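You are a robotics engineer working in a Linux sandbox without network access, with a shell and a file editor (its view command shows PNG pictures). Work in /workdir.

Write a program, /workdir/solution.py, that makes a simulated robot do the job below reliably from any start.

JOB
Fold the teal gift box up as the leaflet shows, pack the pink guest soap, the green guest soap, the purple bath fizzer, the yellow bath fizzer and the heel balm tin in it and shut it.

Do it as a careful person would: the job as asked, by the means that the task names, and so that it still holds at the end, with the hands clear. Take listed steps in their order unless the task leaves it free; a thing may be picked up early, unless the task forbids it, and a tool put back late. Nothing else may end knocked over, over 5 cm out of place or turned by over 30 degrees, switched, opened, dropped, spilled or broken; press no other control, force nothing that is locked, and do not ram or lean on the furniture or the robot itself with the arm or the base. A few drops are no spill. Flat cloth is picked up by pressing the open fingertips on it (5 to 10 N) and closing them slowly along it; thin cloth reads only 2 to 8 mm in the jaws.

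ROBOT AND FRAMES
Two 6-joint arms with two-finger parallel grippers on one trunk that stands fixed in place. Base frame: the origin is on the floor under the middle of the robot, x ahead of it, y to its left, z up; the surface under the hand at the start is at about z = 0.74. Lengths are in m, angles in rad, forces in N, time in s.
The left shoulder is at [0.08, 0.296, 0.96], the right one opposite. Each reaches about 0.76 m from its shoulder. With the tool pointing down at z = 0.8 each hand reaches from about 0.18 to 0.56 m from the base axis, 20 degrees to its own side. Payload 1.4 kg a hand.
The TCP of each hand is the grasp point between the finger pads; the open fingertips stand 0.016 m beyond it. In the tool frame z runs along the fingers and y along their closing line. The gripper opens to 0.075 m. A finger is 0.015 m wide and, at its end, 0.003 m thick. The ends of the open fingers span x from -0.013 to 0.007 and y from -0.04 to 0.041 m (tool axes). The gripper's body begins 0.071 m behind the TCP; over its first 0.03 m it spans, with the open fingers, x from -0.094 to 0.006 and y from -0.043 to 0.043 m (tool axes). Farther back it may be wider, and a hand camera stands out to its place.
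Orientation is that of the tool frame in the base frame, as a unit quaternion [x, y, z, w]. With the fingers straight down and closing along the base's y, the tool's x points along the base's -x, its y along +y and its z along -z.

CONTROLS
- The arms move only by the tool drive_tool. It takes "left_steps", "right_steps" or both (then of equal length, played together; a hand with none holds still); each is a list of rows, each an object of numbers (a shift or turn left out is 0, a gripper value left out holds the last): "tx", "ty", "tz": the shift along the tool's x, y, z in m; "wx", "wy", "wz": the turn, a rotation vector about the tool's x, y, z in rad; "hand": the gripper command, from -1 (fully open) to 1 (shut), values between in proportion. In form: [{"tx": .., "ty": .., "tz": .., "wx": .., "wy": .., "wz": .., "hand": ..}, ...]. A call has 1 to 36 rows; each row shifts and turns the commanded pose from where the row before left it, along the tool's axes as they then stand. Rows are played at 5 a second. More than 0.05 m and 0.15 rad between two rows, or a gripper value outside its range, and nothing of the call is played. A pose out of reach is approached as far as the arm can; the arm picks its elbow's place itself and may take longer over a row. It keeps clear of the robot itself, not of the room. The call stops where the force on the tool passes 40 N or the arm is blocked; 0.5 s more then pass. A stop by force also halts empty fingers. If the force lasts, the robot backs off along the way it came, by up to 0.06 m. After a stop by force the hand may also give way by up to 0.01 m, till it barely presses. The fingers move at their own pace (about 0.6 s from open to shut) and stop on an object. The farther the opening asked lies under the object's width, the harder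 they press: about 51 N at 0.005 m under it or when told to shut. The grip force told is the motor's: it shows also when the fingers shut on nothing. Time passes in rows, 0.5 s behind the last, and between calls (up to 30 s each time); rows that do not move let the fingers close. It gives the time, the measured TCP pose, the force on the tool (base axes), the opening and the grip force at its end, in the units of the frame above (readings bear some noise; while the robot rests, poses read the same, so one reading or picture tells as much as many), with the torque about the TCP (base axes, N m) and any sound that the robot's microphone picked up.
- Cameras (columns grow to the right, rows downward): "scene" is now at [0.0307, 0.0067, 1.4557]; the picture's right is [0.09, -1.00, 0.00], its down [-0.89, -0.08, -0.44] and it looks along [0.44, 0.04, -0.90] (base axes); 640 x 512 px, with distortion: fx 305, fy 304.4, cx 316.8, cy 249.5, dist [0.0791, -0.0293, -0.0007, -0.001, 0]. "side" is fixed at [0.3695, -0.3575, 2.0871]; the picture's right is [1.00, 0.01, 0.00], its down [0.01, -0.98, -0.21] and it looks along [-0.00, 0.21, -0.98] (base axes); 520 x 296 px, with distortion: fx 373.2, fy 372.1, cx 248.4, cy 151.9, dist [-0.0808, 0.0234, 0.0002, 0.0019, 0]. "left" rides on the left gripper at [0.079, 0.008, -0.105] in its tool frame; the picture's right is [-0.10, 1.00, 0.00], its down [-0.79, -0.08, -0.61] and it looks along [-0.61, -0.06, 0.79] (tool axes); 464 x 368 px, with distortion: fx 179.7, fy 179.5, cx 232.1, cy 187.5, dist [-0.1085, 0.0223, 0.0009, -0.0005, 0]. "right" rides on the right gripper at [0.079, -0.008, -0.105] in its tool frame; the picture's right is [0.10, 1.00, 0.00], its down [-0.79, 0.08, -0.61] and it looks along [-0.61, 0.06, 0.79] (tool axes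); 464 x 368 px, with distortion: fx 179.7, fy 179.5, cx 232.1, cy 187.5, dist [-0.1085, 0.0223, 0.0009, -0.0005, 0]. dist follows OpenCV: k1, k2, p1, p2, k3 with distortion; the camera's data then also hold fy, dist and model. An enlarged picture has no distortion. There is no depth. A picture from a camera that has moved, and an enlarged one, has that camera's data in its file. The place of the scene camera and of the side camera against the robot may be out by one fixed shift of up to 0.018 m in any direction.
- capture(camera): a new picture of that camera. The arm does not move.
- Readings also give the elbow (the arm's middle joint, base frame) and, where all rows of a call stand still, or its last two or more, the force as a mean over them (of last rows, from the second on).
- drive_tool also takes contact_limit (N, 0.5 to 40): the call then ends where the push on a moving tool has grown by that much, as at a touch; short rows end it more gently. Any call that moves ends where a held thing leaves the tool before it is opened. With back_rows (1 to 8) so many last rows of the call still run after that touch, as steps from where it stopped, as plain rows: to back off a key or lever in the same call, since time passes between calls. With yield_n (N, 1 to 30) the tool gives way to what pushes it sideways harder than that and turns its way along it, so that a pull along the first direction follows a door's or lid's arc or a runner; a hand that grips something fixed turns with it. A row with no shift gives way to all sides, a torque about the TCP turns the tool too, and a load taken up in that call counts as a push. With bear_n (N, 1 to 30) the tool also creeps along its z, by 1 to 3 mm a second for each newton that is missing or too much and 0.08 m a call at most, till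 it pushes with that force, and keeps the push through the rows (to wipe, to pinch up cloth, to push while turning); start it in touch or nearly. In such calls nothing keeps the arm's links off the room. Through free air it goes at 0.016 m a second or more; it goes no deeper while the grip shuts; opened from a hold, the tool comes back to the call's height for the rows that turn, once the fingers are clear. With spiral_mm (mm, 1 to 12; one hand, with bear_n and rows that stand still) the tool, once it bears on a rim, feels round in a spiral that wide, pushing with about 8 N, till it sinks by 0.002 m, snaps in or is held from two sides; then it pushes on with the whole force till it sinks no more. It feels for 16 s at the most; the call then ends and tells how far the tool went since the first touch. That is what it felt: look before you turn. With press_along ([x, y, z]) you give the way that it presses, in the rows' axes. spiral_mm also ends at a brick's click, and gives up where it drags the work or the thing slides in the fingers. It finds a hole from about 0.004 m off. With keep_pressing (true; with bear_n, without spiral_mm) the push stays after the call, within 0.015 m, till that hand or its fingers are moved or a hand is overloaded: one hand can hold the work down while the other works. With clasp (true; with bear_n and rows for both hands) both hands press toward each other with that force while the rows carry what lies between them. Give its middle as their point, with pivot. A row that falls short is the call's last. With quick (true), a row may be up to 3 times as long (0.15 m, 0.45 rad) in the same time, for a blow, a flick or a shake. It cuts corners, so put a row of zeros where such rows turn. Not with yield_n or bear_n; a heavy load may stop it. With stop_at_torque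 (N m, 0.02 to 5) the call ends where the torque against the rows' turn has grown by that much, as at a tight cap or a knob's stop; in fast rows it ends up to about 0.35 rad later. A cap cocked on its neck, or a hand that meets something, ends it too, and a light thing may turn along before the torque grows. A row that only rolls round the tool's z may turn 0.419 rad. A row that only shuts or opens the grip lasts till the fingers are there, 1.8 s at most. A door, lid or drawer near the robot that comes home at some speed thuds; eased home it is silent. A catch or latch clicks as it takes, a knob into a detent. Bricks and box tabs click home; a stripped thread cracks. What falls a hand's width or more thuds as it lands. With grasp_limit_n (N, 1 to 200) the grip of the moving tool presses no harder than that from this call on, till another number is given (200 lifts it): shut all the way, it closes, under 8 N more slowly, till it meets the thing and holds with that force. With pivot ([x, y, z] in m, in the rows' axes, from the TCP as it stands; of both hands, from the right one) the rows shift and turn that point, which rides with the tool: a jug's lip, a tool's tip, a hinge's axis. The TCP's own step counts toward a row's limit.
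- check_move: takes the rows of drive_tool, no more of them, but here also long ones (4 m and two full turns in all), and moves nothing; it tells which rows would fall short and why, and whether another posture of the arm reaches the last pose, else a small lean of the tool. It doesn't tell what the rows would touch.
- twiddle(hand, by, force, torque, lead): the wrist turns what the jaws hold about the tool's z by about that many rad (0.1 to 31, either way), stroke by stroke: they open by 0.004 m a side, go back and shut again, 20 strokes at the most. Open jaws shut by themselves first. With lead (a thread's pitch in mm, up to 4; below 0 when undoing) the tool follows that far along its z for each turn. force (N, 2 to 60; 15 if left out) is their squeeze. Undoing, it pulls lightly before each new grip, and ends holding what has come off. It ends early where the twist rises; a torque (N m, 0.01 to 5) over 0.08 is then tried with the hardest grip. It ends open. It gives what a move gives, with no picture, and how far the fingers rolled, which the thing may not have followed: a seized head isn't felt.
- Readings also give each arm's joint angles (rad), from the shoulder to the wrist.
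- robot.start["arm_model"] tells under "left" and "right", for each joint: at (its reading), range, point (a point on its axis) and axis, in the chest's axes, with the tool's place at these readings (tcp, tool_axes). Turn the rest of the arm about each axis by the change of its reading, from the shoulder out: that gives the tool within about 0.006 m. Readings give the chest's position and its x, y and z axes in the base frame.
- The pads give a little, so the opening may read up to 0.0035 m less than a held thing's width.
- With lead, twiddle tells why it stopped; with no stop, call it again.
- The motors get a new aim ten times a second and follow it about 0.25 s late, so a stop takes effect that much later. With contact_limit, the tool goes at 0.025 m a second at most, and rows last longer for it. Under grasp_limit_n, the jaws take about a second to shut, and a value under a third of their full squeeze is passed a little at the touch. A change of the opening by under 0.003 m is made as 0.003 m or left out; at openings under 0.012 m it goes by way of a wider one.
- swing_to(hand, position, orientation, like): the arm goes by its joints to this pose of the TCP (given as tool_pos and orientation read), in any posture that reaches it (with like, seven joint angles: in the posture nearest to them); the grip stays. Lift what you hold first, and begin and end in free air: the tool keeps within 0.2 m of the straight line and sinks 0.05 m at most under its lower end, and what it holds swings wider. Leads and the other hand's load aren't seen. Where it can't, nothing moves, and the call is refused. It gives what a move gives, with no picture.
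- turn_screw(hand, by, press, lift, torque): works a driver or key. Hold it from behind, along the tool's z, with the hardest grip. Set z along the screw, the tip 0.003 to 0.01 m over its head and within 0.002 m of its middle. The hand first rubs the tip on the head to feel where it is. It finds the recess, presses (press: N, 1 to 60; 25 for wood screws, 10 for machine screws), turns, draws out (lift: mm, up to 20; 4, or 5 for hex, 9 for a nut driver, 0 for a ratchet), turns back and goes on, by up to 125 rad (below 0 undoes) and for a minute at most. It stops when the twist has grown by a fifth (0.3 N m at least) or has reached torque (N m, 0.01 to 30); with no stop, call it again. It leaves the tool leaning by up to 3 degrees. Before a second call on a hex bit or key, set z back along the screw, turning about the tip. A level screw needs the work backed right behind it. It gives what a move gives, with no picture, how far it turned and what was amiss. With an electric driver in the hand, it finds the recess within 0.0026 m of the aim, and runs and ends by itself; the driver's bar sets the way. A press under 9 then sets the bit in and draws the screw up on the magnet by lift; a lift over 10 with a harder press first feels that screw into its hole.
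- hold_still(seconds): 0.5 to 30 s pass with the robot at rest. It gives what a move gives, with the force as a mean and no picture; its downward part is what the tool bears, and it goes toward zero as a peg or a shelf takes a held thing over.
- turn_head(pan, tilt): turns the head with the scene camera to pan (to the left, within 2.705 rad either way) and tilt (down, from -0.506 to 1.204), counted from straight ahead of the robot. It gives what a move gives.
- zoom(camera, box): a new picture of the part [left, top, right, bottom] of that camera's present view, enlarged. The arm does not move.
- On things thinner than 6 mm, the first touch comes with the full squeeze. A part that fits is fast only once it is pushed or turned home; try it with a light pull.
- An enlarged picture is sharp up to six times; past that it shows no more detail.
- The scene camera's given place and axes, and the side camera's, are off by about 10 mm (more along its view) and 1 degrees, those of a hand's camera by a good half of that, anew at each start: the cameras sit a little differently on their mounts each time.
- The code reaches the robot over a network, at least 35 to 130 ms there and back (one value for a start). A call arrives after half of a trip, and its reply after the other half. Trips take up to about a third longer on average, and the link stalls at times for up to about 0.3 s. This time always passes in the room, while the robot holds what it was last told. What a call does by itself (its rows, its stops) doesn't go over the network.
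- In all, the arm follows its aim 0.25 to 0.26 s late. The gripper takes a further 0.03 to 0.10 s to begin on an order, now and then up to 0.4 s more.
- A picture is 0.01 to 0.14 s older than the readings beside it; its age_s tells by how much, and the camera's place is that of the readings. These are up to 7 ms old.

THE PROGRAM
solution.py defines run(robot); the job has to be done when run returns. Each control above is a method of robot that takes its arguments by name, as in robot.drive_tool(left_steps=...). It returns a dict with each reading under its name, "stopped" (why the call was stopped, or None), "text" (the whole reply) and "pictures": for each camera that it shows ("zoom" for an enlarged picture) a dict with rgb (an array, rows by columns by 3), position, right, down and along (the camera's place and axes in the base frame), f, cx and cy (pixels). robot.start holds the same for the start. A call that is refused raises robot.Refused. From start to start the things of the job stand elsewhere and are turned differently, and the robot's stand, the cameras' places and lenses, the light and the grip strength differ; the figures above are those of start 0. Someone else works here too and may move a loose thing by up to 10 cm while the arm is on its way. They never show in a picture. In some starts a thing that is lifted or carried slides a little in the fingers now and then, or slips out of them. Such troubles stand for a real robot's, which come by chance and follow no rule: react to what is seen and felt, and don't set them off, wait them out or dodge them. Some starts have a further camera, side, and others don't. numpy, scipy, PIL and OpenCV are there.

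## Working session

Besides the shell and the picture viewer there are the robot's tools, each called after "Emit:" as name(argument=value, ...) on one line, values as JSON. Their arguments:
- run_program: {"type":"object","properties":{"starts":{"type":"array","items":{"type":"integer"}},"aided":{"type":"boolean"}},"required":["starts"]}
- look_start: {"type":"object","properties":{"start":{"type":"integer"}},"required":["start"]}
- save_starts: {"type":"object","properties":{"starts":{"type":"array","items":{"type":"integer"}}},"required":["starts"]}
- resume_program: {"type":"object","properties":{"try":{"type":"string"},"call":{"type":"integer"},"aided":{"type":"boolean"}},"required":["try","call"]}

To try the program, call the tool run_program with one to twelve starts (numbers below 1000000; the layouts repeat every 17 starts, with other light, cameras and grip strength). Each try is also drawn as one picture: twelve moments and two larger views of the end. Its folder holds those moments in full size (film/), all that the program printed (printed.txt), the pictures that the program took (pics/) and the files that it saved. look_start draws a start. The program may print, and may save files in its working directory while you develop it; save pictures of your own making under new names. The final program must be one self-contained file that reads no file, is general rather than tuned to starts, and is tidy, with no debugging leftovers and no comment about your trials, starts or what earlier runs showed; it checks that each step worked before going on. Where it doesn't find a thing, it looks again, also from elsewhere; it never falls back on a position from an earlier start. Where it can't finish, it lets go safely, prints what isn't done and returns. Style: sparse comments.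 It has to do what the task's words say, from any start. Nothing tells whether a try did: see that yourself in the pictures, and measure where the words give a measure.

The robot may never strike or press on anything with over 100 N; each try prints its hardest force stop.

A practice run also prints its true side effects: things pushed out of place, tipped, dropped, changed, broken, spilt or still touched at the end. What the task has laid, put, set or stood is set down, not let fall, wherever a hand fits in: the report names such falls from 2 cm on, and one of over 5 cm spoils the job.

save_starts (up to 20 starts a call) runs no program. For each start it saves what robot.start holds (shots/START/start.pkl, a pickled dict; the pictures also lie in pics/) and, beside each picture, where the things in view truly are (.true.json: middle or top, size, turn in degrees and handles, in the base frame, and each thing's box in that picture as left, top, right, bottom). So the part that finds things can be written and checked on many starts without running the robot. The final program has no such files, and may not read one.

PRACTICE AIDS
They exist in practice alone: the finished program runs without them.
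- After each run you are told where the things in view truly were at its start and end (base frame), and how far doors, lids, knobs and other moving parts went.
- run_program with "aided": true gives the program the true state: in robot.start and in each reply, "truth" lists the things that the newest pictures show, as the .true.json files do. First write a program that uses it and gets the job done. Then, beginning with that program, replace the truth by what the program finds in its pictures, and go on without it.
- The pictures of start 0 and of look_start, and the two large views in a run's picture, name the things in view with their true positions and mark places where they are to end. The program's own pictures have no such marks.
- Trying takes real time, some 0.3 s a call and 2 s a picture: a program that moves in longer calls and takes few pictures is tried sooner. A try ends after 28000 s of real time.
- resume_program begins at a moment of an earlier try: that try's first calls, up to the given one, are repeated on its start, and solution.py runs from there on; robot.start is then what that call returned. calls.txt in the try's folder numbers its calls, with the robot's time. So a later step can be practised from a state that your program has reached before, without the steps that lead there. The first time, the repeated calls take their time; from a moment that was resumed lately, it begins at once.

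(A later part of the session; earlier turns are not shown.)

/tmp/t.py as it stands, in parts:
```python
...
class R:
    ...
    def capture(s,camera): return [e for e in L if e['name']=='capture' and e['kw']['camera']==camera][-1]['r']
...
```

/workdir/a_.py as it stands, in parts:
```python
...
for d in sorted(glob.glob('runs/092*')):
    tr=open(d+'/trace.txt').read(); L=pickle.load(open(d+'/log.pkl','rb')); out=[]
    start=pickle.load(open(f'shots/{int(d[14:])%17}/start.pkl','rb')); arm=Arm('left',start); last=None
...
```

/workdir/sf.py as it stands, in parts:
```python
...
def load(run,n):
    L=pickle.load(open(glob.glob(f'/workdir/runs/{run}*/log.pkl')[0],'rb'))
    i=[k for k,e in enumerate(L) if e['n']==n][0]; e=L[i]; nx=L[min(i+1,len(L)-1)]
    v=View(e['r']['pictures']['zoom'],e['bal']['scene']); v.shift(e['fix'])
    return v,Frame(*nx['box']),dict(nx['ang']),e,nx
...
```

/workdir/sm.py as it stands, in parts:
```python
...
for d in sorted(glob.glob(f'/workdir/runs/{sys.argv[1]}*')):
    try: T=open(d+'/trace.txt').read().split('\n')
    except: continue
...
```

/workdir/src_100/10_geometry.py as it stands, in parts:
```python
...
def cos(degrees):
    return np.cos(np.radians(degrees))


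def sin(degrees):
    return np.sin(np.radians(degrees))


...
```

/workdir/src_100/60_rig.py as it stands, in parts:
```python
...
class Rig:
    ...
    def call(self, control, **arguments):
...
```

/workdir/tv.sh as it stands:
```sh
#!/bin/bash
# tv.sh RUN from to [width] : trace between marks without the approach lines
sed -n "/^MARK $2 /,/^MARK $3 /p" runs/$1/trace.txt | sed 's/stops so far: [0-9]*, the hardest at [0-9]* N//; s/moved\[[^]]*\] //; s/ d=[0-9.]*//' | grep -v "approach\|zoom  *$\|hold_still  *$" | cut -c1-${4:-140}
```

Emit:
run_program(starts=[208,216,213], aided=true)

```text
start 208: the program ran to its end; ended at 811 s after 421 calls; force stops 0; side effects: none; picture: runs/101_start208/film.png
truly, at the start (base frame, m): teal gift box middle [0.413, -0.161, 0.741], turned 170.0 degrees; pink guest soap middle [0.31, 0.17, 0.753], turned -87.0 degrees; teal gift box inside top [0.412, -0.163, 0.743], turned 170.0 degrees; green guest soap middle [0.392, 0.088, 0.753], turned -87.0 degrees; purple bath fizzer middle [0.31, 0.088, 0.753], turned -90.0 degrees; yellow bath fizzer middle [0.392, 0.17, 0.753], turned -90.0 degrees; heel balm tin middle [0.472, 0.13, 0.753], turned -90.0 degrees; soap tray middle [0.39, 0.13, 0.745], turned -90.0 degrees; teal gift box right side middle [0.297, -0.142, 0.741], turned to 0.0 degrees (shut 90.0, open 0.0); teal gift box right front ear middle [0.315, -0.036, 0.741], turned to -0.0 degrees (shut 90.0, open 0.0); teal gift box right back ear middle [0.279, -0.247, 0.741], turned to 0.0 degrees (shut 90.0, open 0.0); teal gift box front wall middle [0.431, -0.056, 0.741], turned to -0.0 degrees (shut 90.0, open 0.0); teal gift box inner wall middle [0.44, 0.001, 0.741], turned to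 -0.0 degrees (shut 90.0, open 0.0); teal gift box wall top middle [0.436, -0.027, 0.741], turned to -0.0 degrees (shut 90.0, open 0.0); teal gift box back wall middle [0.395, -0.267, 0.741], turned to -0.0 degrees (shut 90.0, open 0.0); teal gift box right lid wing middle [0.272, -0.353, 0.741], turned to 0.0 degrees (shut 90.0, open 0.0)
truly, at the end (base frame, m): teal gift box middle [0.395, -0.083, 0.742], turned 179.0 degrees; pink guest soap middle [0.31, 0.17, 0.753], turned -87.0 degrees; teal gift box inside top [0.395, -0.085, 0.743], turned 179.0 degrees; green guest soap middle [0.392, 0.088, 0.753], turned -87.0 degrees; purple bath fizzer middle [0.31, 0.088, 0.753], turned -90.0 degrees; yellow bath fizzer middle [0.392, 0.17, 0.753], turned -90.0 degrees; heel balm tin middle [0.472, 0.13, 0.753], turned -90.0 degrees; teal gift box left side middle [0.487, -0.084, 0.767], turned to 90.9 degrees (shut 90.0, open 0.0); teal gift box left back ear middle [0.457, -0.164, 0.767], turned to 85.9 degrees (shut 90.0, open 0.0); teal gift box left front ear middle [0.458, -0.005, 0.767], turned to 89.6 degrees (shut 90.0, open 0.0); teal gift box wall top middle [0.396, -0.004, 0.792], turned to 91.6 degrees (shut 90.0, open 0.0); teal gift box inner wall middle [0.396, -0.008, 0.767], turned to 87.6 degrees (shut 90.0, open 0.0); teal gift box front wall middle [0.396, -0.001, 0.767], turned to 89.5 degrees (shut 90.0, open 0.0); teal gift box back wall middle [0.394, -0.19, 0.742], turned to -0.1 degrees (shut 90.0, open 0.0); teal gift box right back ear middle [0.331, -0.162, 0.767], turned to 86.9 degrees (shut 90.0, open 0.0); teal gift box right front ear middle [0.334, -0.004, 0.767], turned to 89.6 degrees (shut 90.0, open 0.0)
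truly, parts that move: teal gift box right side turns from 90 (shut) to 0 (open) degrees: 0 at the start, 0 to 139.5 on the way, 89.4 at the end; teal gift box right front ear turns from 90 (shut) to 0 (open) degrees: -0 at the start, -6.9 to 149.6 on the way, 89.6 at the end; teal gift box right back ear turns from 90 (shut) to 0 (open) degrees: 0 at the start, -7.1 to 150.8 on the way, 86.9 at the end; teal gift box front wall turns from 90 (shut) to 0 (open) degrees: -0 at the start, -0.1 to 91.6 on the way, 89.5 at the end; teal gift box inner wall turns from 90 (shut) to 0 (open) degrees: -0 at the start, -0.1 to 107.3 on the way, 87.6 at the end; teal gift box wall top turns from 90 (shut) to 0 (open) degrees: -0 at the start, -0.9 to 94.4 on the way, 91.6 at the end; teal gift box back wall turns from 90 (shut) to 0 (open) degrees: -0 at the start, -1.4 to 0.1 on the way, -0.1 at the end; teal gift box right lid wing turns from 90 (shut) to 0 (open) degrees: 0 at the start, 0 to 163.8 on the way, 95.3 at the end
1@62 2@63 3@159 4@205 5@232 6@268 7@421

start 216: the program ran to its end; ended at 794 s after 413 calls; force stops 0; side effects: none; picture: runs/101_start216/film.png
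truly, at the start (base frame, m): teal gift box middle [0.471, -0.276, 0.741], turned 179.0 degrees; pink guest soap middle [0.41, 0.12, 0.753], turned -87.0 degrees; teal gift box inside top [0.471, -0.278, 0.743], turned 179.0 degrees; green guest soap middle [0.492, 0.038, 0.753], turned -87.0 degrees; purple bath fizzer middle [0.41, 0.038, 0.753], turned -90.0 degrees; yellow bath fizzer middle [0.492, 0.12, 0.753], turned -90.0 degrees; heel balm tin middle [0.572, 0.08, 0.753], turned -90.0 degrees; teal gift box right front ear middle [0.356, -0.167, 0.741], turned to -0.0 degrees (shut 90.0, open 0.0); teal gift box right side middle [0.354, -0.275, 0.741], turned to 0.0 degrees (shut 90.0, open 0.0); teal gift box front wall middle [0.473, -0.169, 0.741], turned to -0.0 degrees (shut 90.0, open 0.0); teal gift box wall top middle [0.473, -0.14, 0.741], turned to -0.0 degrees (shut 90.0, open 0.0); teal gift box inner wall middle [0.474, -0.112, 0.741], turned to -0.0 degrees (shut 90.0, open 0.0); teal gift box right back ear middle [0.352, -0.381, 0.741], turned to 0.0 degrees (shut 90.0, open 0.0); teal gift box back wall middle [0.469, -0.384, 0.741], turned to -0.0 degrees (shut 90.0, open 0.0); teal gift box left front ear middle [0.59, -0.171, 0.741], turned to -0.0 degrees (shut 90.0, open 0.0); teal gift box left side middle [0.588, -0.278, 0.741], turned to 0.0 degrees (shut 90.0, open 0.0)
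truly, at the end (base frame, m): teal gift box middle [0.399, -0.086, 0.742], turned 179.0 degrees; pink guest soap middle [0.386, 0.138, 0.753], turned -87.0 degrees; teal gift box inside top [0.399, -0.088, 0.743], turned 179.0 degrees; green guest soap middle [0.469, 0.056, 0.753], turned -87.0 degrees; purple bath fizzer middle [0.386, 0.058, 0.753], turned -90.0 degrees; yellow bath fizzer middle [0.468, 0.139, 0.753], turned -90.0 degrees; heel balm tin middle [0.548, 0.099, 0.753], turned -90.0 degrees; teal gift box left side middle [0.49, -0.087, 0.767], turned to 90.4 degrees (shut 90.0, open 0.0); teal gift box left back ear middle [0.461, -0.167, 0.767], turned to 86.3 degrees (shut 90.0, open 0.0); teal gift box left front ear middle [0.462, -0.009, 0.767], turned to 89.6 degrees (shut 90.0, open 0.0); teal gift box wall top middle [0.4, -0.008, 0.792], turned to 93.7 degrees (shut 90.0, open 0.0); teal gift box inner wall middle [0.4, -0.012, 0.767], turned to 85.5 degrees (shut 90.0, open 0.0); teal gift box front wall middle [0.4, -0.004, 0.767], turned to 89.5 degrees (shut 90.0, open 0.0); teal gift box back wall middle [0.398, -0.194, 0.742], turned to 0.0 degrees (shut 90.0, open 0.0); teal gift box right back ear middle [0.335, -0.166, 0.767], turned to 85.7 degrees (shut 90.0, open 0.0); teal gift box right front ear middle [0.338, -0.007, 0.767], turned to 89.6 degrees (shut 90.0, open 0.0)
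truly, parts that move: teal gift box right front ear turns from 90 (shut) to 0 (open) degrees: -0 at the start, -9.7 to 149.6 on the way, 89.6 at the end; teal gift box right side turns from 90 (shut) to 0 (open) degrees: 0 at the start, 0 to 140.9 on the way, 89.6 at the end; teal gift box front wall turns from 90 (shut) to 0 (open) degrees: -0 at the start, -0.1 to 91.5 on the way, 89.5 at the end; teal gift box wall top turns from 90 (shut) to 0 (open) degrees: -0 at the start, -0.4 to 98.9 on the way, 93.7 at the end; teal gift box inner wall turns from 90 (shut) to 0 (open) degrees: -0 at the start, -0.1 to 108.3 on the way, 85.5 at the end; teal gift box right back ear turns from 90 (shut) to 0 (open) degrees: 0 at the start, -9.9 to 148.6 on the way, 85.7 at the end; teal gift box back wall turns from 90 (shut) to 0 (open) degrees: -0 at the start, -0.4 to 0.2 on the way, 0 at the end; teal gift box left front ear turns from 90 (shut) to 0 (open) degrees: -0 at the start, -14.7 to 149 on the way, 89.6 at the end
1@62 2@69 3@179 4@222 5@247 6@285 7@413

start 213: the program ran to its end; ended at 938 s after 490 calls; force stops 0; side effects: none; picture: runs/101_start213/film.png
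truly, at the start (base frame, m): teal gift box middle [0.463, -0.099, 0.741], turned -150.0 degrees; pink guest soap middle [0.41, 0.27, 0.753], turned -87.0 degrees; teal gift box inside top [0.464, -0.1, 0.743], turned -150.0 degrees; green guest soap middle [0.492, 0.188, 0.753], turned -87.0 degrees; purple bath fizzer middle [0.41, 0.188, 0.753], turned -90.0 degrees; yellow bath fizzer middle [0.492, 0.27, 0.753], turned -90.0 degrees; heel balm tin middle [0.572, 0.23, 0.753], turned -90.0 degrees; teal gift box right front ear middle [0.308, -0.064, 0.741], turned to -0.0 degrees (shut 90.0, open 0.0); teal gift box inner wall middle [0.381, 0.044, 0.741], turned to -0.0 degrees (shut 90.0, open 0.0); teal gift box wall top middle [0.395, 0.019, 0.741], turned to -0.0 degrees (shut 90.0, open 0.0); soap tray middle [0.49, 0.23, 0.745], turned -90.0 degrees; teal gift box front wall middle [0.409, -0.006, 0.741], turned to -0.0 degrees (shut 90.0, open 0.0); teal gift box right side middle [0.361, -0.157, 0.741], turned to 0.0 degrees (shut 90.0, open 0.0); teal gift box left front ear middle [0.511, 0.053, 0.741], turned to -0.0 degrees (shut 90.0, open 0.0); teal gift box right back ear middle [0.415, -0.25, 0.741], turned to 0.0 degrees (shut 90.0, open 0.0); teal gift box back wall middle [0.516, -0.192, 0.741], turned to -0.0 degrees (shut 90.0, open 0.0)
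truly, at the end (base frame, m): teal gift box middle [0.405, -0.076, 0.742], turned -180.0 degrees; pink guest soap middle [0.41, 0.27, 0.753], turned -87.0 degrees; teal gift box inside top [0.405, -0.078, 0.743], turned -180.0 degrees; green guest soap middle [0.492, 0.188, 0.753], turned -87.0 degrees; purple bath fizzer middle [0.41, 0.188, 0.753], turned -90.0 degrees; yellow bath fizzer middle [0.492, 0.27, 0.753], turned -90.0 degrees; heel balm tin middle [0.572, 0.23, 0.753], turned -90.0 degrees; teal gift box left side middle [0.496, -0.075, 0.767], turned to 89.8 degrees (shut 90.0, open 0.0); teal gift box left back ear middle [0.468, -0.155, 0.767], turned to 86.2 degrees (shut 90.0, open 0.0); teal gift box left front ear middle [0.466, 0.003, 0.767], turned to 89.6 degrees (shut 90.0, open 0.0); teal gift box wall top middle [0.404, 0.003, 0.792], turned to 93.1 degrees (shut 90.0, open 0.0); teal gift box inner wall middle [0.404, -0.001, 0.767], turned to 86.1 degrees (shut 90.0, open 0.0); teal gift box front wall middle [0.404, 0.006, 0.767], turned to 89.5 degrees (shut 90.0, open 0.0); teal gift box back wall middle [0.405, -0.183, 0.742], turned to -0.1 degrees (shut 90.0, open 0.0); teal gift box right back ear middle [0.342, -0.157, 0.767], turned to 86.0 degrees (shut 90.0, open 0.0); teal gift box right front ear middle [0.341, 0.002, 0.767], turned to 89.6 degrees (shut 90.0, open 0.0)
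truly, parts that move: teal gift box right front ear turns from 90 (shut) to 0 (open) degrees: -0 at the start, -1.4 to 150 on the way, 89.6 at the end; teal gift box inner wall turns from 90 (shut) to 0 (open) degrees: -0 at the start, -0 to 107.9 on the way, 86.1 at the end; teal gift box wall top turns from 90 (shut) to 0 (open) degrees: -0 at the start, -1.4 to 93.1 on the way, 93.1 at the end; teal gift box front wall turns from 90 (shut) to 0 (open) degrees: -0 at the start, -1 to 91.9 on the way, 89.5 at the end; teal gift box right side turns from 90 (shut) to 0 (open) degrees: 0 at the start, 0 to 135.4 on the way, 89.5 at the end; teal gift box left front ear turns from 90 (shut) to 0 (open) degrees: -0 at the start, -11.9 to 148.4 on the way, 89.6 at the end; teal gift box right back ear turns from 90 (shut) to 0 (open) degrees: 0 at the start, -1.4 to 149.4 on the way, 86 at the end; teal gift box back wall turns from 90 (shut) to 0 (open) degrees: -0 at the start, -0.2 to 0.3 on the way, -0.1 at the end
1@62 2@63 3@175 4@282 5@299 6@335 7@490
```

```bash
cd /workdir && ls runs/100_start208/film runs/100_start216/film; ls runs/100_start208/pics | grep png | tail -16 | tr '\n' ' '; echo; ls runs/100_start216/pics | grep png | tail -16| tr '\n' ' '; sed -n 195,239p runs/100_start216/calls.txt | awk '{printf "%s %s %s; ",$1,$2,substr($4,1,1)}'; echo; python - <<'E'
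from PIL import Image, ImageDraw
import glob,os
for r,ns in (('208',(221,231,233,250,254,255)),):
    W=Image.new('RGB',(1500,800))
    for i,n in enumerate(ns):
        im=Image.open(f'runs/100_start{r}/pics/{n}_zoom.png').convert('RGB').resize((500,400)); ImageDraw.Draw(im).text((5,5),str(n),fill='red'); W.paste(im,(i%3*500,i//3*400))
    W.save(f'/tmp/m{r}.png')
E
./tv.sh 101_start208 4 6 150
```

```text
runs/100_start208/film:
00_0s.png
01_22s.png
02_46s.png
03_83s.png
04_101s.png
05_127s.png
06_160s.png
07_208s.png
08_262s.png
09_352s.png
10_438s.png
11_510s.png

runs/100_start216/film:
00_0s.png
01_20s.png
02_46s.png
03_73s.png
04_94s.png
05_119s.png
06_155s.png
07_195s.png
08_245s.png
09_305s.png
10_379s.png
11_449s.png
245_zoom.png 247_zoom.png 253_zoom.png 255_zoom.png 260_zoom.png 271_zoom.png 273_zoom.png 291_zoom.png 296_zoom.png 297_zoom.png 299_zoom.png 302_zoom.png 304_zoom.png 305_scene.png 306_zoom.png 307_zoom.png 
208_zoom.png 213_zoom.png 216_zoom.png 222_zoom.png 235_zoom.png 237_zoom.png 256_zoom.png 260_zoom.png 261_zoom.png 263_zoom.png 267_zoom.png 269_zoom.png 272_zoom.png 274_zoom.png 278_zoom.png 280_zoom.png 195 376.7 h; 196 379.3 d; 197 379.4 z; 198 382.4 d; 199 382.5 z; 200 384.1 d; 201 385.7 d; 202 387.3 d; 203 388.4 d; 204 390.2 d; 205 391.4 d; 206 392.4 d; 207 393.5 d; 208 394.7 d; 209 396.6 d; 210 397.8 d; 211 398.8 d; 212 399.7 d; 213 400.7 d; 214 404.0 d; 215 406.8 d; 216 407.6 d; 217 407.7 z; 218 410.8 d; 219 414.1 d; 220 415.4 d; 221 415.4 z; 222 415.5 z; 223 419.7 d; 224 419.8 z; 225 422.9 d; 226 425.4 d; 227 425.5 z; 228 428.8 d; 229 428.9 z; 230 432.9 d; 231 435.5 d; 232 435.6 z; 233 438.8 d; 234 438.9 z; 235 443.0 d; 236 445.6 d; 237 445.7 z; 238 448.8 d; 239 448.9 z; 
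MARK 4 205 t 388.3
#211 slide  r 94,-19,29 e=1,1,3 F=1,0,1 w=2.3/25  
#212 slide  r 97,-19,87 e=-3,1,-4 F=-0,0,-2 w=30.4/0 [378,-196,-4 t0]  
   fit 392,-183,-3 err[ 0.4 -0.1 -0.1] mis=0.000 ns82 fs84 inner16 ffe86 nfe87 fbe86 nbe87
#218 hold_base  r 1,-44,19 e=1,1,5 F=0,-0,2 w=0.0/40  
#219 hold_base  r -0,-45,7 e=-0,0,3 F=1,-0,26 w=0.0/40  
#223 crease_top  l -10,159,20 e=0,-0,2 F=-1,1,1 w=2.3/35 inner=33 top=6 
#224 crease_top  l -8,150,50 e=2,0,1 F=0,-1,1 w=2.3/36 front=29 inner=21 top=1 
#225 crease_top  l -11,124,31 e=-1,-3,9 F=-1,2,3 w=2.9/35 front=35 inner=4 top=9 
#226 crease_top  l -11,131,12 e=-1,-1,5 F=-1,4,11 w=3.1/31 front=2 inner=18 nfe=89 top=92 
#228 crease_top  l -10,117,44 e=-0,9,-0 F=-5,8,-0 w=2.5/32 front=44 inner=10 nfe=87 top=65 
#230 crease_top  l -10,109,104 e=-0,3,-5 F=-2,3,-1 w=29.5/0 front=18 inner=18 top=51 
   fit 393,-184,-4 err[ 0.6 -0.3 -0.3] mis=0.000 ns81 fs84? inner22/18 ffe86? nfe88? fbe86? nbe87 front17
MARK 5 232 t 448.4
#236 roll_over  l -13,121,41 e=-3,1,1 F=-3,2,1 w=75.1/0  
#237 roll_over  l -10,99,40 e=-0,1,3 F=-2,1,1 w=75.1/0  
#238 roll_over  l -10,85,54 e=-0,4,-8 F=1,3,-2 w=75.1/0 front=41 
#239 roll_over  l -10,76,59 e=0,6,-8 F=-1,7,-1 w=75.1/0 front=60 
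#240 roll_over  l -10,61,64 e=-0,1,-3 F=0,5,-2 w=75.1/0 front=88 ffe=92 nfe=94 
#241 roll_over  l -11,66,57 e=-1,1,0 F=2,5,-2 w=52.4/2 [378,-197,-4 t0] front=92 ffe=103 nfe=99 top=49 
#242 roll_over  l -11,66,53 e=-1,1,1 F=2,6,0 w=44.3/4 [377,-197,-4 t0] inner=31 
#243 roll_over  l -11,63,54 e=-1,-1,8 F=-2,6,6 w=43.6/1 inner=38 top=52 
#244 roll_over  l -11,62,55 e=-1,-2,15 F=-4,7,11 w=40.3/0 inner=46 ffe=101 
#245 roll_over  l -11,63,52 e=-1,-3,20 F=-4,8,17 w=36.0/2 inner=66 ffe=98 nfe=97 ns=84 top=43 
#246 roll_over  l -13,68,10 e=-3,-3,-16 F=-4,4,8 w=27.5/0 front=89 inner=64 ffe=90 nfe=90 ns=90 top=94 
#247 roll_over  l -13,69,10 e=-3,-2,-11 F=0,0,4 w=27.2/2  
#248 draw_home  l -15,81,9 e=-5,3,-8 F=2,-3,-4 w=8.5/58 [376,-194,-4 t0] inner=107 top=73 
#249 seat_tabs  l -14,82,10 e=-4,4,-7 F=-1,3,1 w=8.8/18  
#250 seat_tabs  r 78,70,96 e=-1,2,3 F=-2,-1,1 w=0.0/40 fs=88 
#251 seat_tabs  r 79,71,92 e=-1,3,-0 F=0,1,0 w=0.0/40  
#252 seat_tabs  r 78,71,91 e=-2,3,-2 F=1,0,-1 w=0.0/40  
#253 seat_tabs  r 72,75,67 e=1,1,2 F=2,-0,1 w=0.0/40  
#254 seat_tabs  r 71,75,65 e=-0,1,1 F=-0,0,-0 w=0.0/40  
#255 seat_tabs  r 70,77,62 e=1,1,3 F=-0,0,0 w=0.0/40  
#256 seat_tabs  r 69,76,60 e=-0,1,1 F=0,-1,1 w=0.0/40  
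#257 seat_tabs  r 70,77,59 e=2,1,4 F=0,-2,10 w=0.0/40  
#258 seat_tabs  r 72,77,60 e=4,1,5 F=6,1,18 w=0.0/40  
#259 seat_tabs  r 71,77,59 e=3,1,4 F=2,-0,25 w=0.0/40 [375,-194,-4 t0] inner=101 top=80 
#260 seat_tabs  l -13,79,9 e=-3,1,-8 F=2,-4,1 w=9.2/7  heard: click, click
#261 seat_tabs  l -13,81,9 e=-3,3,-8 F=1,-2,-1 w=28.3/0 front=90 inner=89 top=90 
#262 seat_tabs  r 68,75,65 e=-4,2,-5 F=0,-1,-1 w=0.0/40 inner=87 top=92 
#263 seat_tabs  r 79,-79,94 e=-1,3,2 F=-1,2,-0 w=0.0/40  
#264 seat_tabs  l -12,78,86 e=-2,-0,-6 F=-1,2,-2 w=28.3/0  
#265 seat_tabs  l -126,523,198 e=1,-0,-2 F=-0,-1,0 w=28.3/0  
   fit 390,-181,-4 err[ 1.1 -0.  -0.5] mis=0.000 ns88 fs90 inner17/87? ffe85/90 nfe91? fbe87 nbe88 front89
   fit 390,-182,-4 err[ 1.  -0.2 -0.6] mis=0.000 fbe87 nbe88
MARK 6 268 t 508.5Traceback (most recent call last):
  File "<stdin>", line 6, in <module>
    fp = builtins.open(filename, "rb")
FileNotFoundError: [Errno 2] No such file or directory: 'runs/100_start208/pics/221_zoom.png'
```

View /tmp/m208.png

```text
The path /tmp/m208.png does not exist. Please provide a valid path.
```

```bash
cd /workdir && cat > mp.py <<'E'
# mp.py RUN call... : mosaic of the pictures taken at these calls of calls.txt
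import sys,glob
from PIL import Image, ImageDraw
r=sys.argv[1]
calls=[int(l.split()[0]) for l in open(f'runs/{r}/calls.txt') if l.split()[-1] in('zoom','capture')]
pics=sorted(p for p in glob.glob(f'runs/{r}/pics/*.png') if '/000_' not in p)
assert len(calls)==len(pics),(len(calls),len(pics))
M=dict(zip(calls,pics))
ns=[]
for a in sys.argv[2:]:
    if '-' in a: lo,hi=map(int,a.split('-')); ns+=[c for c in calls if lo<=c<=hi]
    else: ns.append(int(a))
c=3 if len(ns)<=9 else 4 if len(ns)<=16 else 5; w=1500//c; h=w*4//5
W=Image.new('RGB',(w*c,h*((len(ns)+c-1)//c)))
for i,n in enumerate(ns):
    im=Image.open(M[n]).convert('RGB').resize((w,h)); ImageDraw.Draw(im).text((5,5),str(n),fill='red'); W.paste(im,(i%c*w,i//c*h))
W.save('/tmp/m.png')
E
python mp.py 100_start208 221 231 233 250 254 255; cp /tmp/m.png /tmp/m208.png; python mp.py 100_start216 185-222;  sed -n 165,196p runs/100_start216/calls.txt | awk '{printf "%s %s %s; ",$1,$2,substr($4,1,1)}'
```

```text
165 300.8 z; 166 302.4 d; 167 305.2 d; 168 309.8 d; 169 314.4 h; 170 317.8 d; 171 317.9 z; 172 321.6 d; 173 321.7 z; 174 324.3 d; 175 328.9 d; 176 333.5 h; 177 336.9 d; 178 336.9 z; 179 339.2 d; 180 339.3 z; 181 340.9 d; 182 342.5 d; 183 343.7 d; 184 346.2 d; 185 349.7 d; 186 349.7 z; 187 351.6 d; 188 353.1 d; 189 356.2 d; 190 360.0 d; 191 364.2 d; 192 367.4 d; 193 371.0 h; 194 373.2 d; 195 376.7 h; 196 379.3 d; 
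```

View /tmp/m208.png

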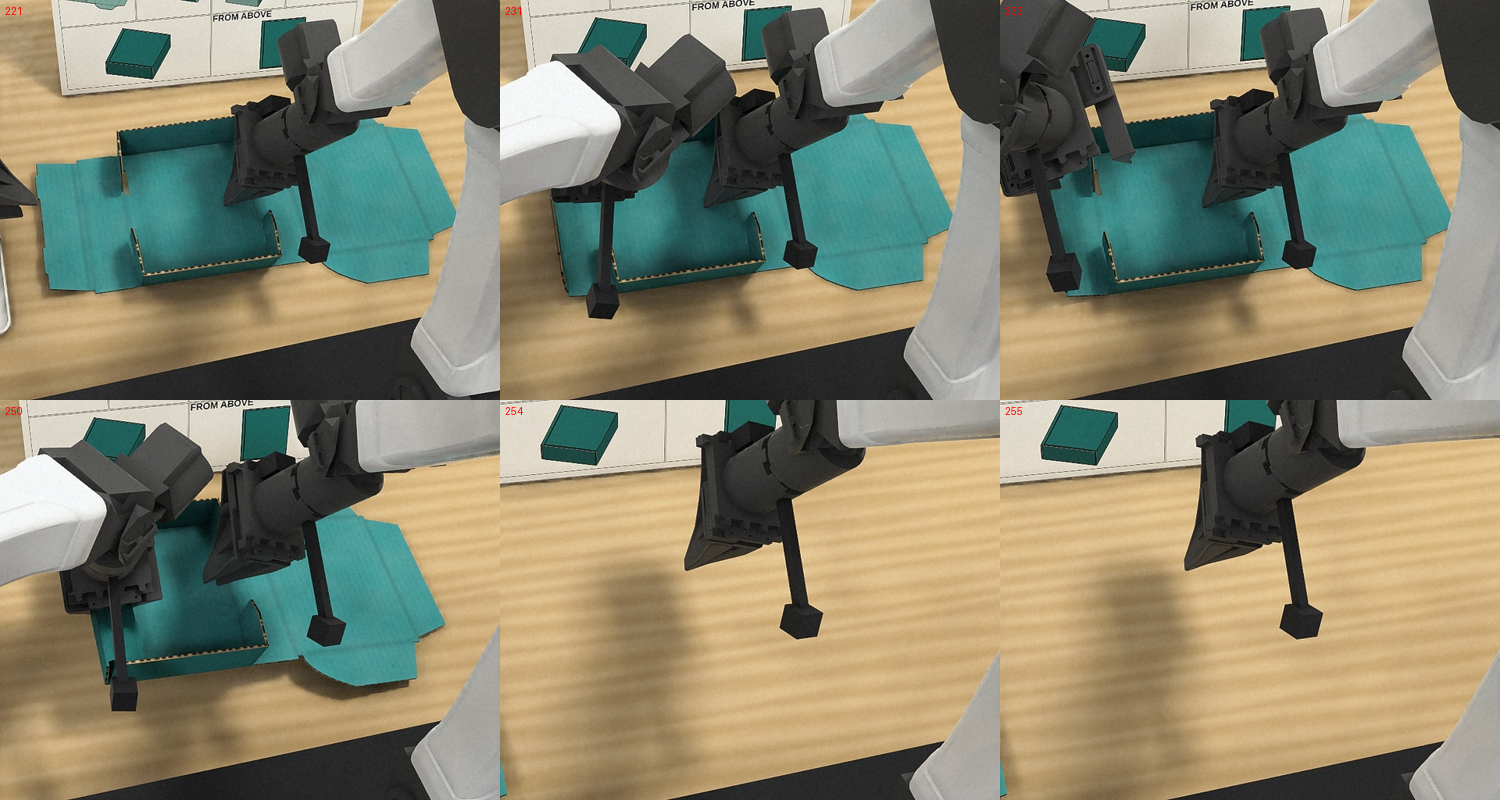

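```bash
cd /workdir && cat > dev/probe.py <<'E'
import numpy as np, pickle
def run(robot):
    r=robot.start
    print(r['text'][:1500])
    print(r.get('stopped'))
    r=robot.capture(camera='scene')
    print([(t['name'].replace('teal gift box',''),t.get('now'),t.get('centre') if t['name']=='teal gift box' else '') for t in r['truth'] if 'box' in t['name']])
    robot.capture(camera='left'); robot.capture(camera='right')
E
cp dev/probe.py solution.py
```

```text
(no output)
```

Emit:
resume_program(try="100_start208", call=245, aided=true)

```text
start 208: the program ran to its end; ended at 471 s after 3 calls; force stops 0; side effects: gift box is still touched; gift box inner is still touched; picture: runs/102_start208/film.png
truly, at the start (base frame, m): teal gift box middle [0.413, -0.161, 0.741], turned 170.0 degrees; pink guest soap middle [0.31, 0.17, 0.753], turned -87.0 degrees; teal gift box inside top [0.412, -0.163, 0.743], turned 170.0 degrees; green guest soap middle [0.392, 0.088, 0.753], turned -87.0 degrees; purple bath fizzer middle [0.31, 0.088, 0.753], turned -90.0 degrees; yellow bath fizzer middle [0.392, 0.17, 0.753], turned -90.0 degrees; heel balm tin middle [0.472, 0.13, 0.753], turned -90.0 degrees; soap tray middle [0.39, 0.13, 0.745], turned -90.0 degrees; teal gift box right side middle [0.297, -0.142, 0.741], turned to 0.0 degrees (shut 90.0, open 0.0); teal gift box right front ear middle [0.315, -0.036, 0.741], turned to -0.0 degrees (shut 90.0, open 0.0); teal gift box right back ear middle [0.279, -0.247, 0.741], turned to 0.0 degrees (shut 90.0, open 0.0); teal gift box front wall middle [0.431, -0.056, 0.741], turned to -0.0 degrees (shut 90.0, open 0.0); teal gift box inner wall middle [0.44, 0.001, 0.741], turned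 to -0.0 degrees (shut 90.0, open 0.0); teal gift box wall top middle [0.436, -0.027, 0.741], turned to -0.0 degrees (shut 90.0, open 0.0); teal gift box back wall middle [0.395, -0.267, 0.741], turned to -0.0 degrees (shut 90.0, open 0.0); teal gift box right lid wing middle [0.272, -0.353, 0.741], turned to 0.0 degrees (shut 90.0, open 0.0)
truly, at the end (base frame, m): teal gift box middle [0.379, -0.195, 0.741], turned 177.0 degrees; pink guest soap middle [0.31, 0.17, 0.753], turned -87.0 degrees; teal gift box inside top [0.379, -0.196, 0.743], turned 177.0 degrees; green guest soap middle [0.392, 0.088, 0.753], turned -87.0 degrees; purple bath fizzer middle [0.31, 0.088, 0.753], turned -90.0 degrees; yellow bath fizzer middle [0.392, 0.17, 0.753], turned -90.0 degrees; heel balm tin middle [0.472, 0.13, 0.753], turned -90.0 degrees; teal gift box wall top middle [0.382, -0.117, 0.795], turned to 43.0 degrees (shut 90.0, open 0.0); teal gift box inner wall middle [0.381, -0.143, 0.79], turned to 62.3 degrees (shut 90.0, open 0.0); teal gift box front wall middle [0.382, -0.114, 0.767], turned to 91.2 degrees (shut 90.0, open 0.0); teal gift box back wall middle [0.373, -0.302, 0.742], turned to 0.0 degrees (shut 90.0, open 0.0); teal gift box right front ear middle [0.317, -0.118, 0.77], turned to 98.7 degrees (shut 90.0, open 0.0); teal gift box right back ear middle [0.309, -0.272, 0.77], turned to 85.8 degrees (shut 90.0, open 0.0); teal gift box left back ear middle [0.44, -0.278, 0.77], turned to 85.9 degrees (shut 90.0, open 0.0); teal gift box left front ear middle [0.447, -0.125, 0.77], turned to 99.7 degrees (shut 90.0, open 0.0); teal gift box right side middle [0.284, -0.19, 0.767], turned to 83.8 degrees (shut 90.0, open 0.0)
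truly, parts that move: teal gift box right side turns from 90 (shut) to 0 (open) degrees: 0 at the start, 0 to 138 on the way, 83.8 at the end; teal gift box right front ear turns from 90 (shut) to 0 (open) degrees: -0 at the start, -4.9 to 149.7 on the way, 98.7 at the end; teal gift box right back ear turns from 90 (shut) to 0 (open) degrees: 0 at the start, -5 to 148.3 on the way, 85.8 at the end; teal gift box front wall turns from 90 (shut) to 0 (open) degrees: -0 at the start, -0.1 to 91.7 on the way, 91.2 at the end; teal gift box inner wall turns from 90 (shut) to 0 (open) degrees: -0 at the start, -0.1 to 62.3 on the way, 62.3 at the end; teal gift box wall top turns from 90 (shut) to 0 (open) degrees: -0 at the start, -0.3 to 93.1 on the way, 43 at the end; teal gift box back wall turns from 90 (shut) to 0 (open) degrees: -0 at the start, -0.5 to 0.2 on the way, 0 at the end; teal gift box right lid wing turns from 90 (shut) to 0 (open) degrees: 0 at the start, 0 to 0 on the way, 0 at the end
t: 470.1
left_tool_pos: [0.3676, -0.1355, 0.8073]
left_orientation: [0.039, 0.973, -0.045, 0.223]
left_contact_force: [-4.7, 7.6, 17.9]
left_torque: [-0.09, 0.14, -0.06]
left_grip_width: 0.0373
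left_grasp_force: 5.2
left_joint angles: [0.99, 0.951, 0.0, 1.134, 0.709, 1.876, 0.855]
left_elbow: [0.189, 0.1041, 1.1131]
right_tool_pos: [0.3694, -0.2467, 0.7564]
right_orientation: [0.082, 0.965, 0.207, 0.136]
right_contact_force: [0.3, 1.2, 26.6]
right_torque: [0.18, 0.02, -0.02]
right_grip_width: 0.0
right_grasp_force: 39.3
right_joint angles: [-0.063, 0.482, 0.0, 2.32, 0.038, 1.164, 0.169]
right_elbow: [0.202, -0.3091, 1.1942]
left joints allow a turn about the tool's z of: [2.967, -1.047]
chest position: [-0.0004, 0.0005, 0.9599]
chest axes: [[1.0, 0.0, 0.0006], [0.0, 1.0, -0.0004], [-0.0006, 0.0004, 1.0]]
head pan, tilt: [-0.201, 1.051]
None
[('', None, [0.379, -0.195, 0.741]), (' inside', None, ''), (' wall top', 42.3, ''), (' inner wall', 62.1, ''), (' front wall', 91.2, ''), (' back wall', 0.0, ''), (' right front ear', 98.9, ''), (' right back ear', 85.8, ''), (' left back ear', 85.9, ''), (' left front ear', 99.8, ''), (' right side', 83.7, '')]
```

```bash
cd /workdir; ls runs | tail -3; ls runs/102*/ runs/102*/pics; tail -5 runs/102*/calls.txt
```

```text
101_start213
101_start216
102_start208
runs/102_start208/:
calls.txt
film
film.png
pics
printed.txt
solution.py

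runs/102_start208/pics:
289_scene.json
289_scene.png
290_left.json
290_left.png
291_right.json
291_right.png
244 469.1 s drive_tool
245 470.1 s drive_tool
246 470.2 s capture
247 470.3 s capture
248 470.5 s capture
```

```bash
cd /workdir && cat > ro.py <<'E'
# ro.py RUNPREFIX... : the roll-over, step by step: outer finger y,z | Fy,Fz | front,top,inner | ears
import sys,glob,pickle,re,numpy as np
for p in sys.argv[1:]:
  if p.startswith('-'): continue
  for d in sorted(glob.glob(f'runs/{p}*')):
    try: L=pickle.load(open(d+'/log.pkl','rb')); T=open(d+'/trace.txt').read().split('\n')
    except Exception: continue
    ns=[int(l.split()[0][1:]) for l in T if l.startswith('#') and l.split()[1:2]==['roll_over']][4:14]
    A={}; out=[]
    for e in L:
        for t in e['r'].get('truth') or []: A[t['name'].replace('teal gift box ','')]=t.get('now')
        if e['n'] in ns:
            x,y,yaw=e['box']; c,s=np.cos(np.radians(yaw)),np.sin(np.radians(yaw)); R=np.array([[c,-s,0],[s,c,0],[0,0,1]])
            P,Q=e['pose']['left']; w=e['r']['left_grip_width']
            f=[R.T@((P+Q@[0.001,k*w/2,0.016])*1000-[x,y,740]) for k in(1,-1)]; F=R.T@e['r']['left_contact_force']
            out.append(f"o{f[0][1]:.0f},{f[0][2]:.0f} F{F[1]:.0f},{F[2]:.0f} {A['front wall']:.0f}/{A['wall top']:.0f}/{A['inner wall']:.0f} e{max(A['left front ear'],A['right front ear']):.0f}"+(f" i{f[1][1]:.0f},{f[1][2]:.0f}" if '-i' in sys.argv else ''))
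    print(d[5:].replace('_start',':'),'|'.join(out))
E
python ro.py 099 101; cat src/20_arm.py | sed -n '/def compliance/,/def step_to/p'
```

```text
099:19 o87,38 F5,-2 87/48/21 e90|o83,42 F5,0 91/47/21 e100|o83,41 F7,0 92/55/24 e102|o82,48 F7,5 92/53/37 e102|o81,52 F10,11 91/50/45 e101|o81,54 F5,17 91/41/65 e99|o80,10 F7,7 88/85/73 e90|o81,10 F3,4 88/85/74 e90
099:22 o86,38 F1,-4 90/48/22 e95|o85,39 F4,-1 91/48/22 e100|o84,39 F10,2 91/53/32 e101|o84,45 F6,5 91/53/43 e99|o83,45 F11,11 91/51/56 e97|o83,9 F2,4 88/96/52 e90|o82,9 F-1,-2 89/97/61 e90|o84,7 F-0,1 89/97/61 e90|o83,13 F-0,-0 89/96/61 e90|o84,17 F-6,-4 89/96/60 e90
099:24 o89,36 F6,-2 87/53/19 e95|o86,39 F4,-2 92/52/19 e105|o86,40 F8,1 92/51/31 e104|o85,47 F9,7 92/50/40 e103|o84,52 F11,12 92/49/46 e102|o83,53 F9,20 91/39/67 e100|o84,10 F-0,8 88/88/70 e90|o84,10 F4,2 89/88/70 e90
099:25 o86,38 F4,-3 91/50/20 e99|o85,39 F10,2 92/50/20 e104|o85,39 F10,5 92/48/34 e103|o85,45 F8,7 91/50/44 e101|o83,46 F9,13 91/47/60 e99|o83,9 F6,8 88/94/57 e90|o85,9 F0,0 89/95/65 e90|o83,9 F1,0 89/95/65 e90|o84,9 F4,-4 89/95/65 e90
099:27 o87,35 F7,-3 89/53/18 e98|o86,37 F4,-0 91/52/18 e102|o85,39 F5,0 92/57/28 e104|o84,47 F8,3 92/57/33 e103|o84,52 F11,11 91/54/41 e102|o82,53 F2,18 91/45/60 e100|o83,10 F6,11 89/92/66 e90|o83,10 F3,3 88/84/74 e90
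099:29 o87,36 F9,-2 90/50/18 e96|o86,39 F6,-1 91/50/18 e99|o86,39 F10,1 91/55/28 e104|o85,44 F10,5 91/55/40 e102|o84,45 F7,10 91/54/54 e99|o84,9 F5,4 89/97/51 e91|o85,9 F-0,-0 88/86/72 e90|o84,9 F4,-0 88/86/72 e90|o87,14 F0,-1 88/87/72 e90|o85,16 F-3,-2 88/87/71 e90
099:35 o87,36 F4,-2 87/51/19 e90|o84,39 F5,-1 91/50/19 e98|o84,40 F5,1 91/59/24 e99|o84,45 F6,4 91/58/38 e98|o83,46 F8,8 91/54/52 e97|o83,12 F-3,3 89/97/51 e90|o83,10 F1,0 89/97/62 e90|o84,16 F0,-2 89/96/60 e90
099:40 o88,37 F3,-3 90/50/18 e96|o87,38 F7,-1 91/50/18 e103|o86,37 F7,3 91/53/35 e103|o86,45 F8,6 91/55/39 e101|o85,46 F7,10 91/52/54 e99|o85,9 F3,3 88/94/54 e90|o85,8 F3,-2 89/94/62 e90|o88,10 F1,0 89/95/64 e90|o86,12 F-4,-3 89/95/64 e90
099:43 o89,36 F5,-3 89/47/21 e97|o87,38 F6,-1 92/46/22 e106|o86,40 F11,4 92/43/41 e104|o86,47 F7,6 92/42/48 e103|o85,51 F11,12 92/43/51 e102|o83,52 F6,20 91/33/71 e100|o83,51 F9,20 91/27/85 e97|o89,11 F-0,1 88/80/78 e90|o84,8 F3,9 88/81/78 e90
099:54 o88,37 F6,-3 86/50/21 e90|o84,41 F4,-1 92/49/21 e101|o84,40 F4,1 92/54/27 e104|o84,48 F9,7 92/50/40 e103|o84,54 F10,13 92/49/43 e103|o82,56 F6,21 91/38/65 e101|o82,54 F9,23 91/29/83 e98|o86,13 F0,-0 88/84/75 e90|o83,11 F3,13 88/84/75 e90|o121,52 F1,1 52/50/62 e86
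101:208 o87,37 F5,-2 88/50/18 e94|o85,39 F5,-2 92/49/18 e103|o84,40 F6,0 92/50/31 e103|o83,46 F6,6 91/52/38 e102|o82,51 F7,11 91/50/46 e101|o81,51 F8,17 91/43/66 e98|o82,9 F4,8 89/94/64 e90|o83,9 F0,4 89/94/65 e90
101:213 o89,36 F6,-6 88/49/18 e95|o86,38 F4,-1 92/49/19 e105|o86,41 F8,1 92/48/34 e104|o85,47 F9,7 92/48/42 e102|o84,51 F14,14 92/48/45 e102|o82,51 F9,18 91/36/68 e99|o84,9 F0,5 88/84/74 e90|o85,8 F6,0 88/84/74 e90
101:216 o86,37 F5,-3 91/52/18 e98|o85,39 F6,1 92/52/18 e102|o85,40 F6,0 91/51/30 e101|o84,45 F7,6 91/54/40 e99|o83,47 F11,11 91/51/51 e98|o85,9 F-3,7 89/96/54 e90|o84,8 F-0,-0 89/97/61 e90|o83,8 F6,-2 89/97/61 e90|o84,8 F0,-3 89/97/62 e90
    def compliance(self, point):
        p, R, P, A = self.forward(self.q)
        J = np.cross(A, p + R @ point - P).T
        return J * (1 / self.STIFFNESS + self.FLEX) @ J.T

    def step_to(self, pose):
```

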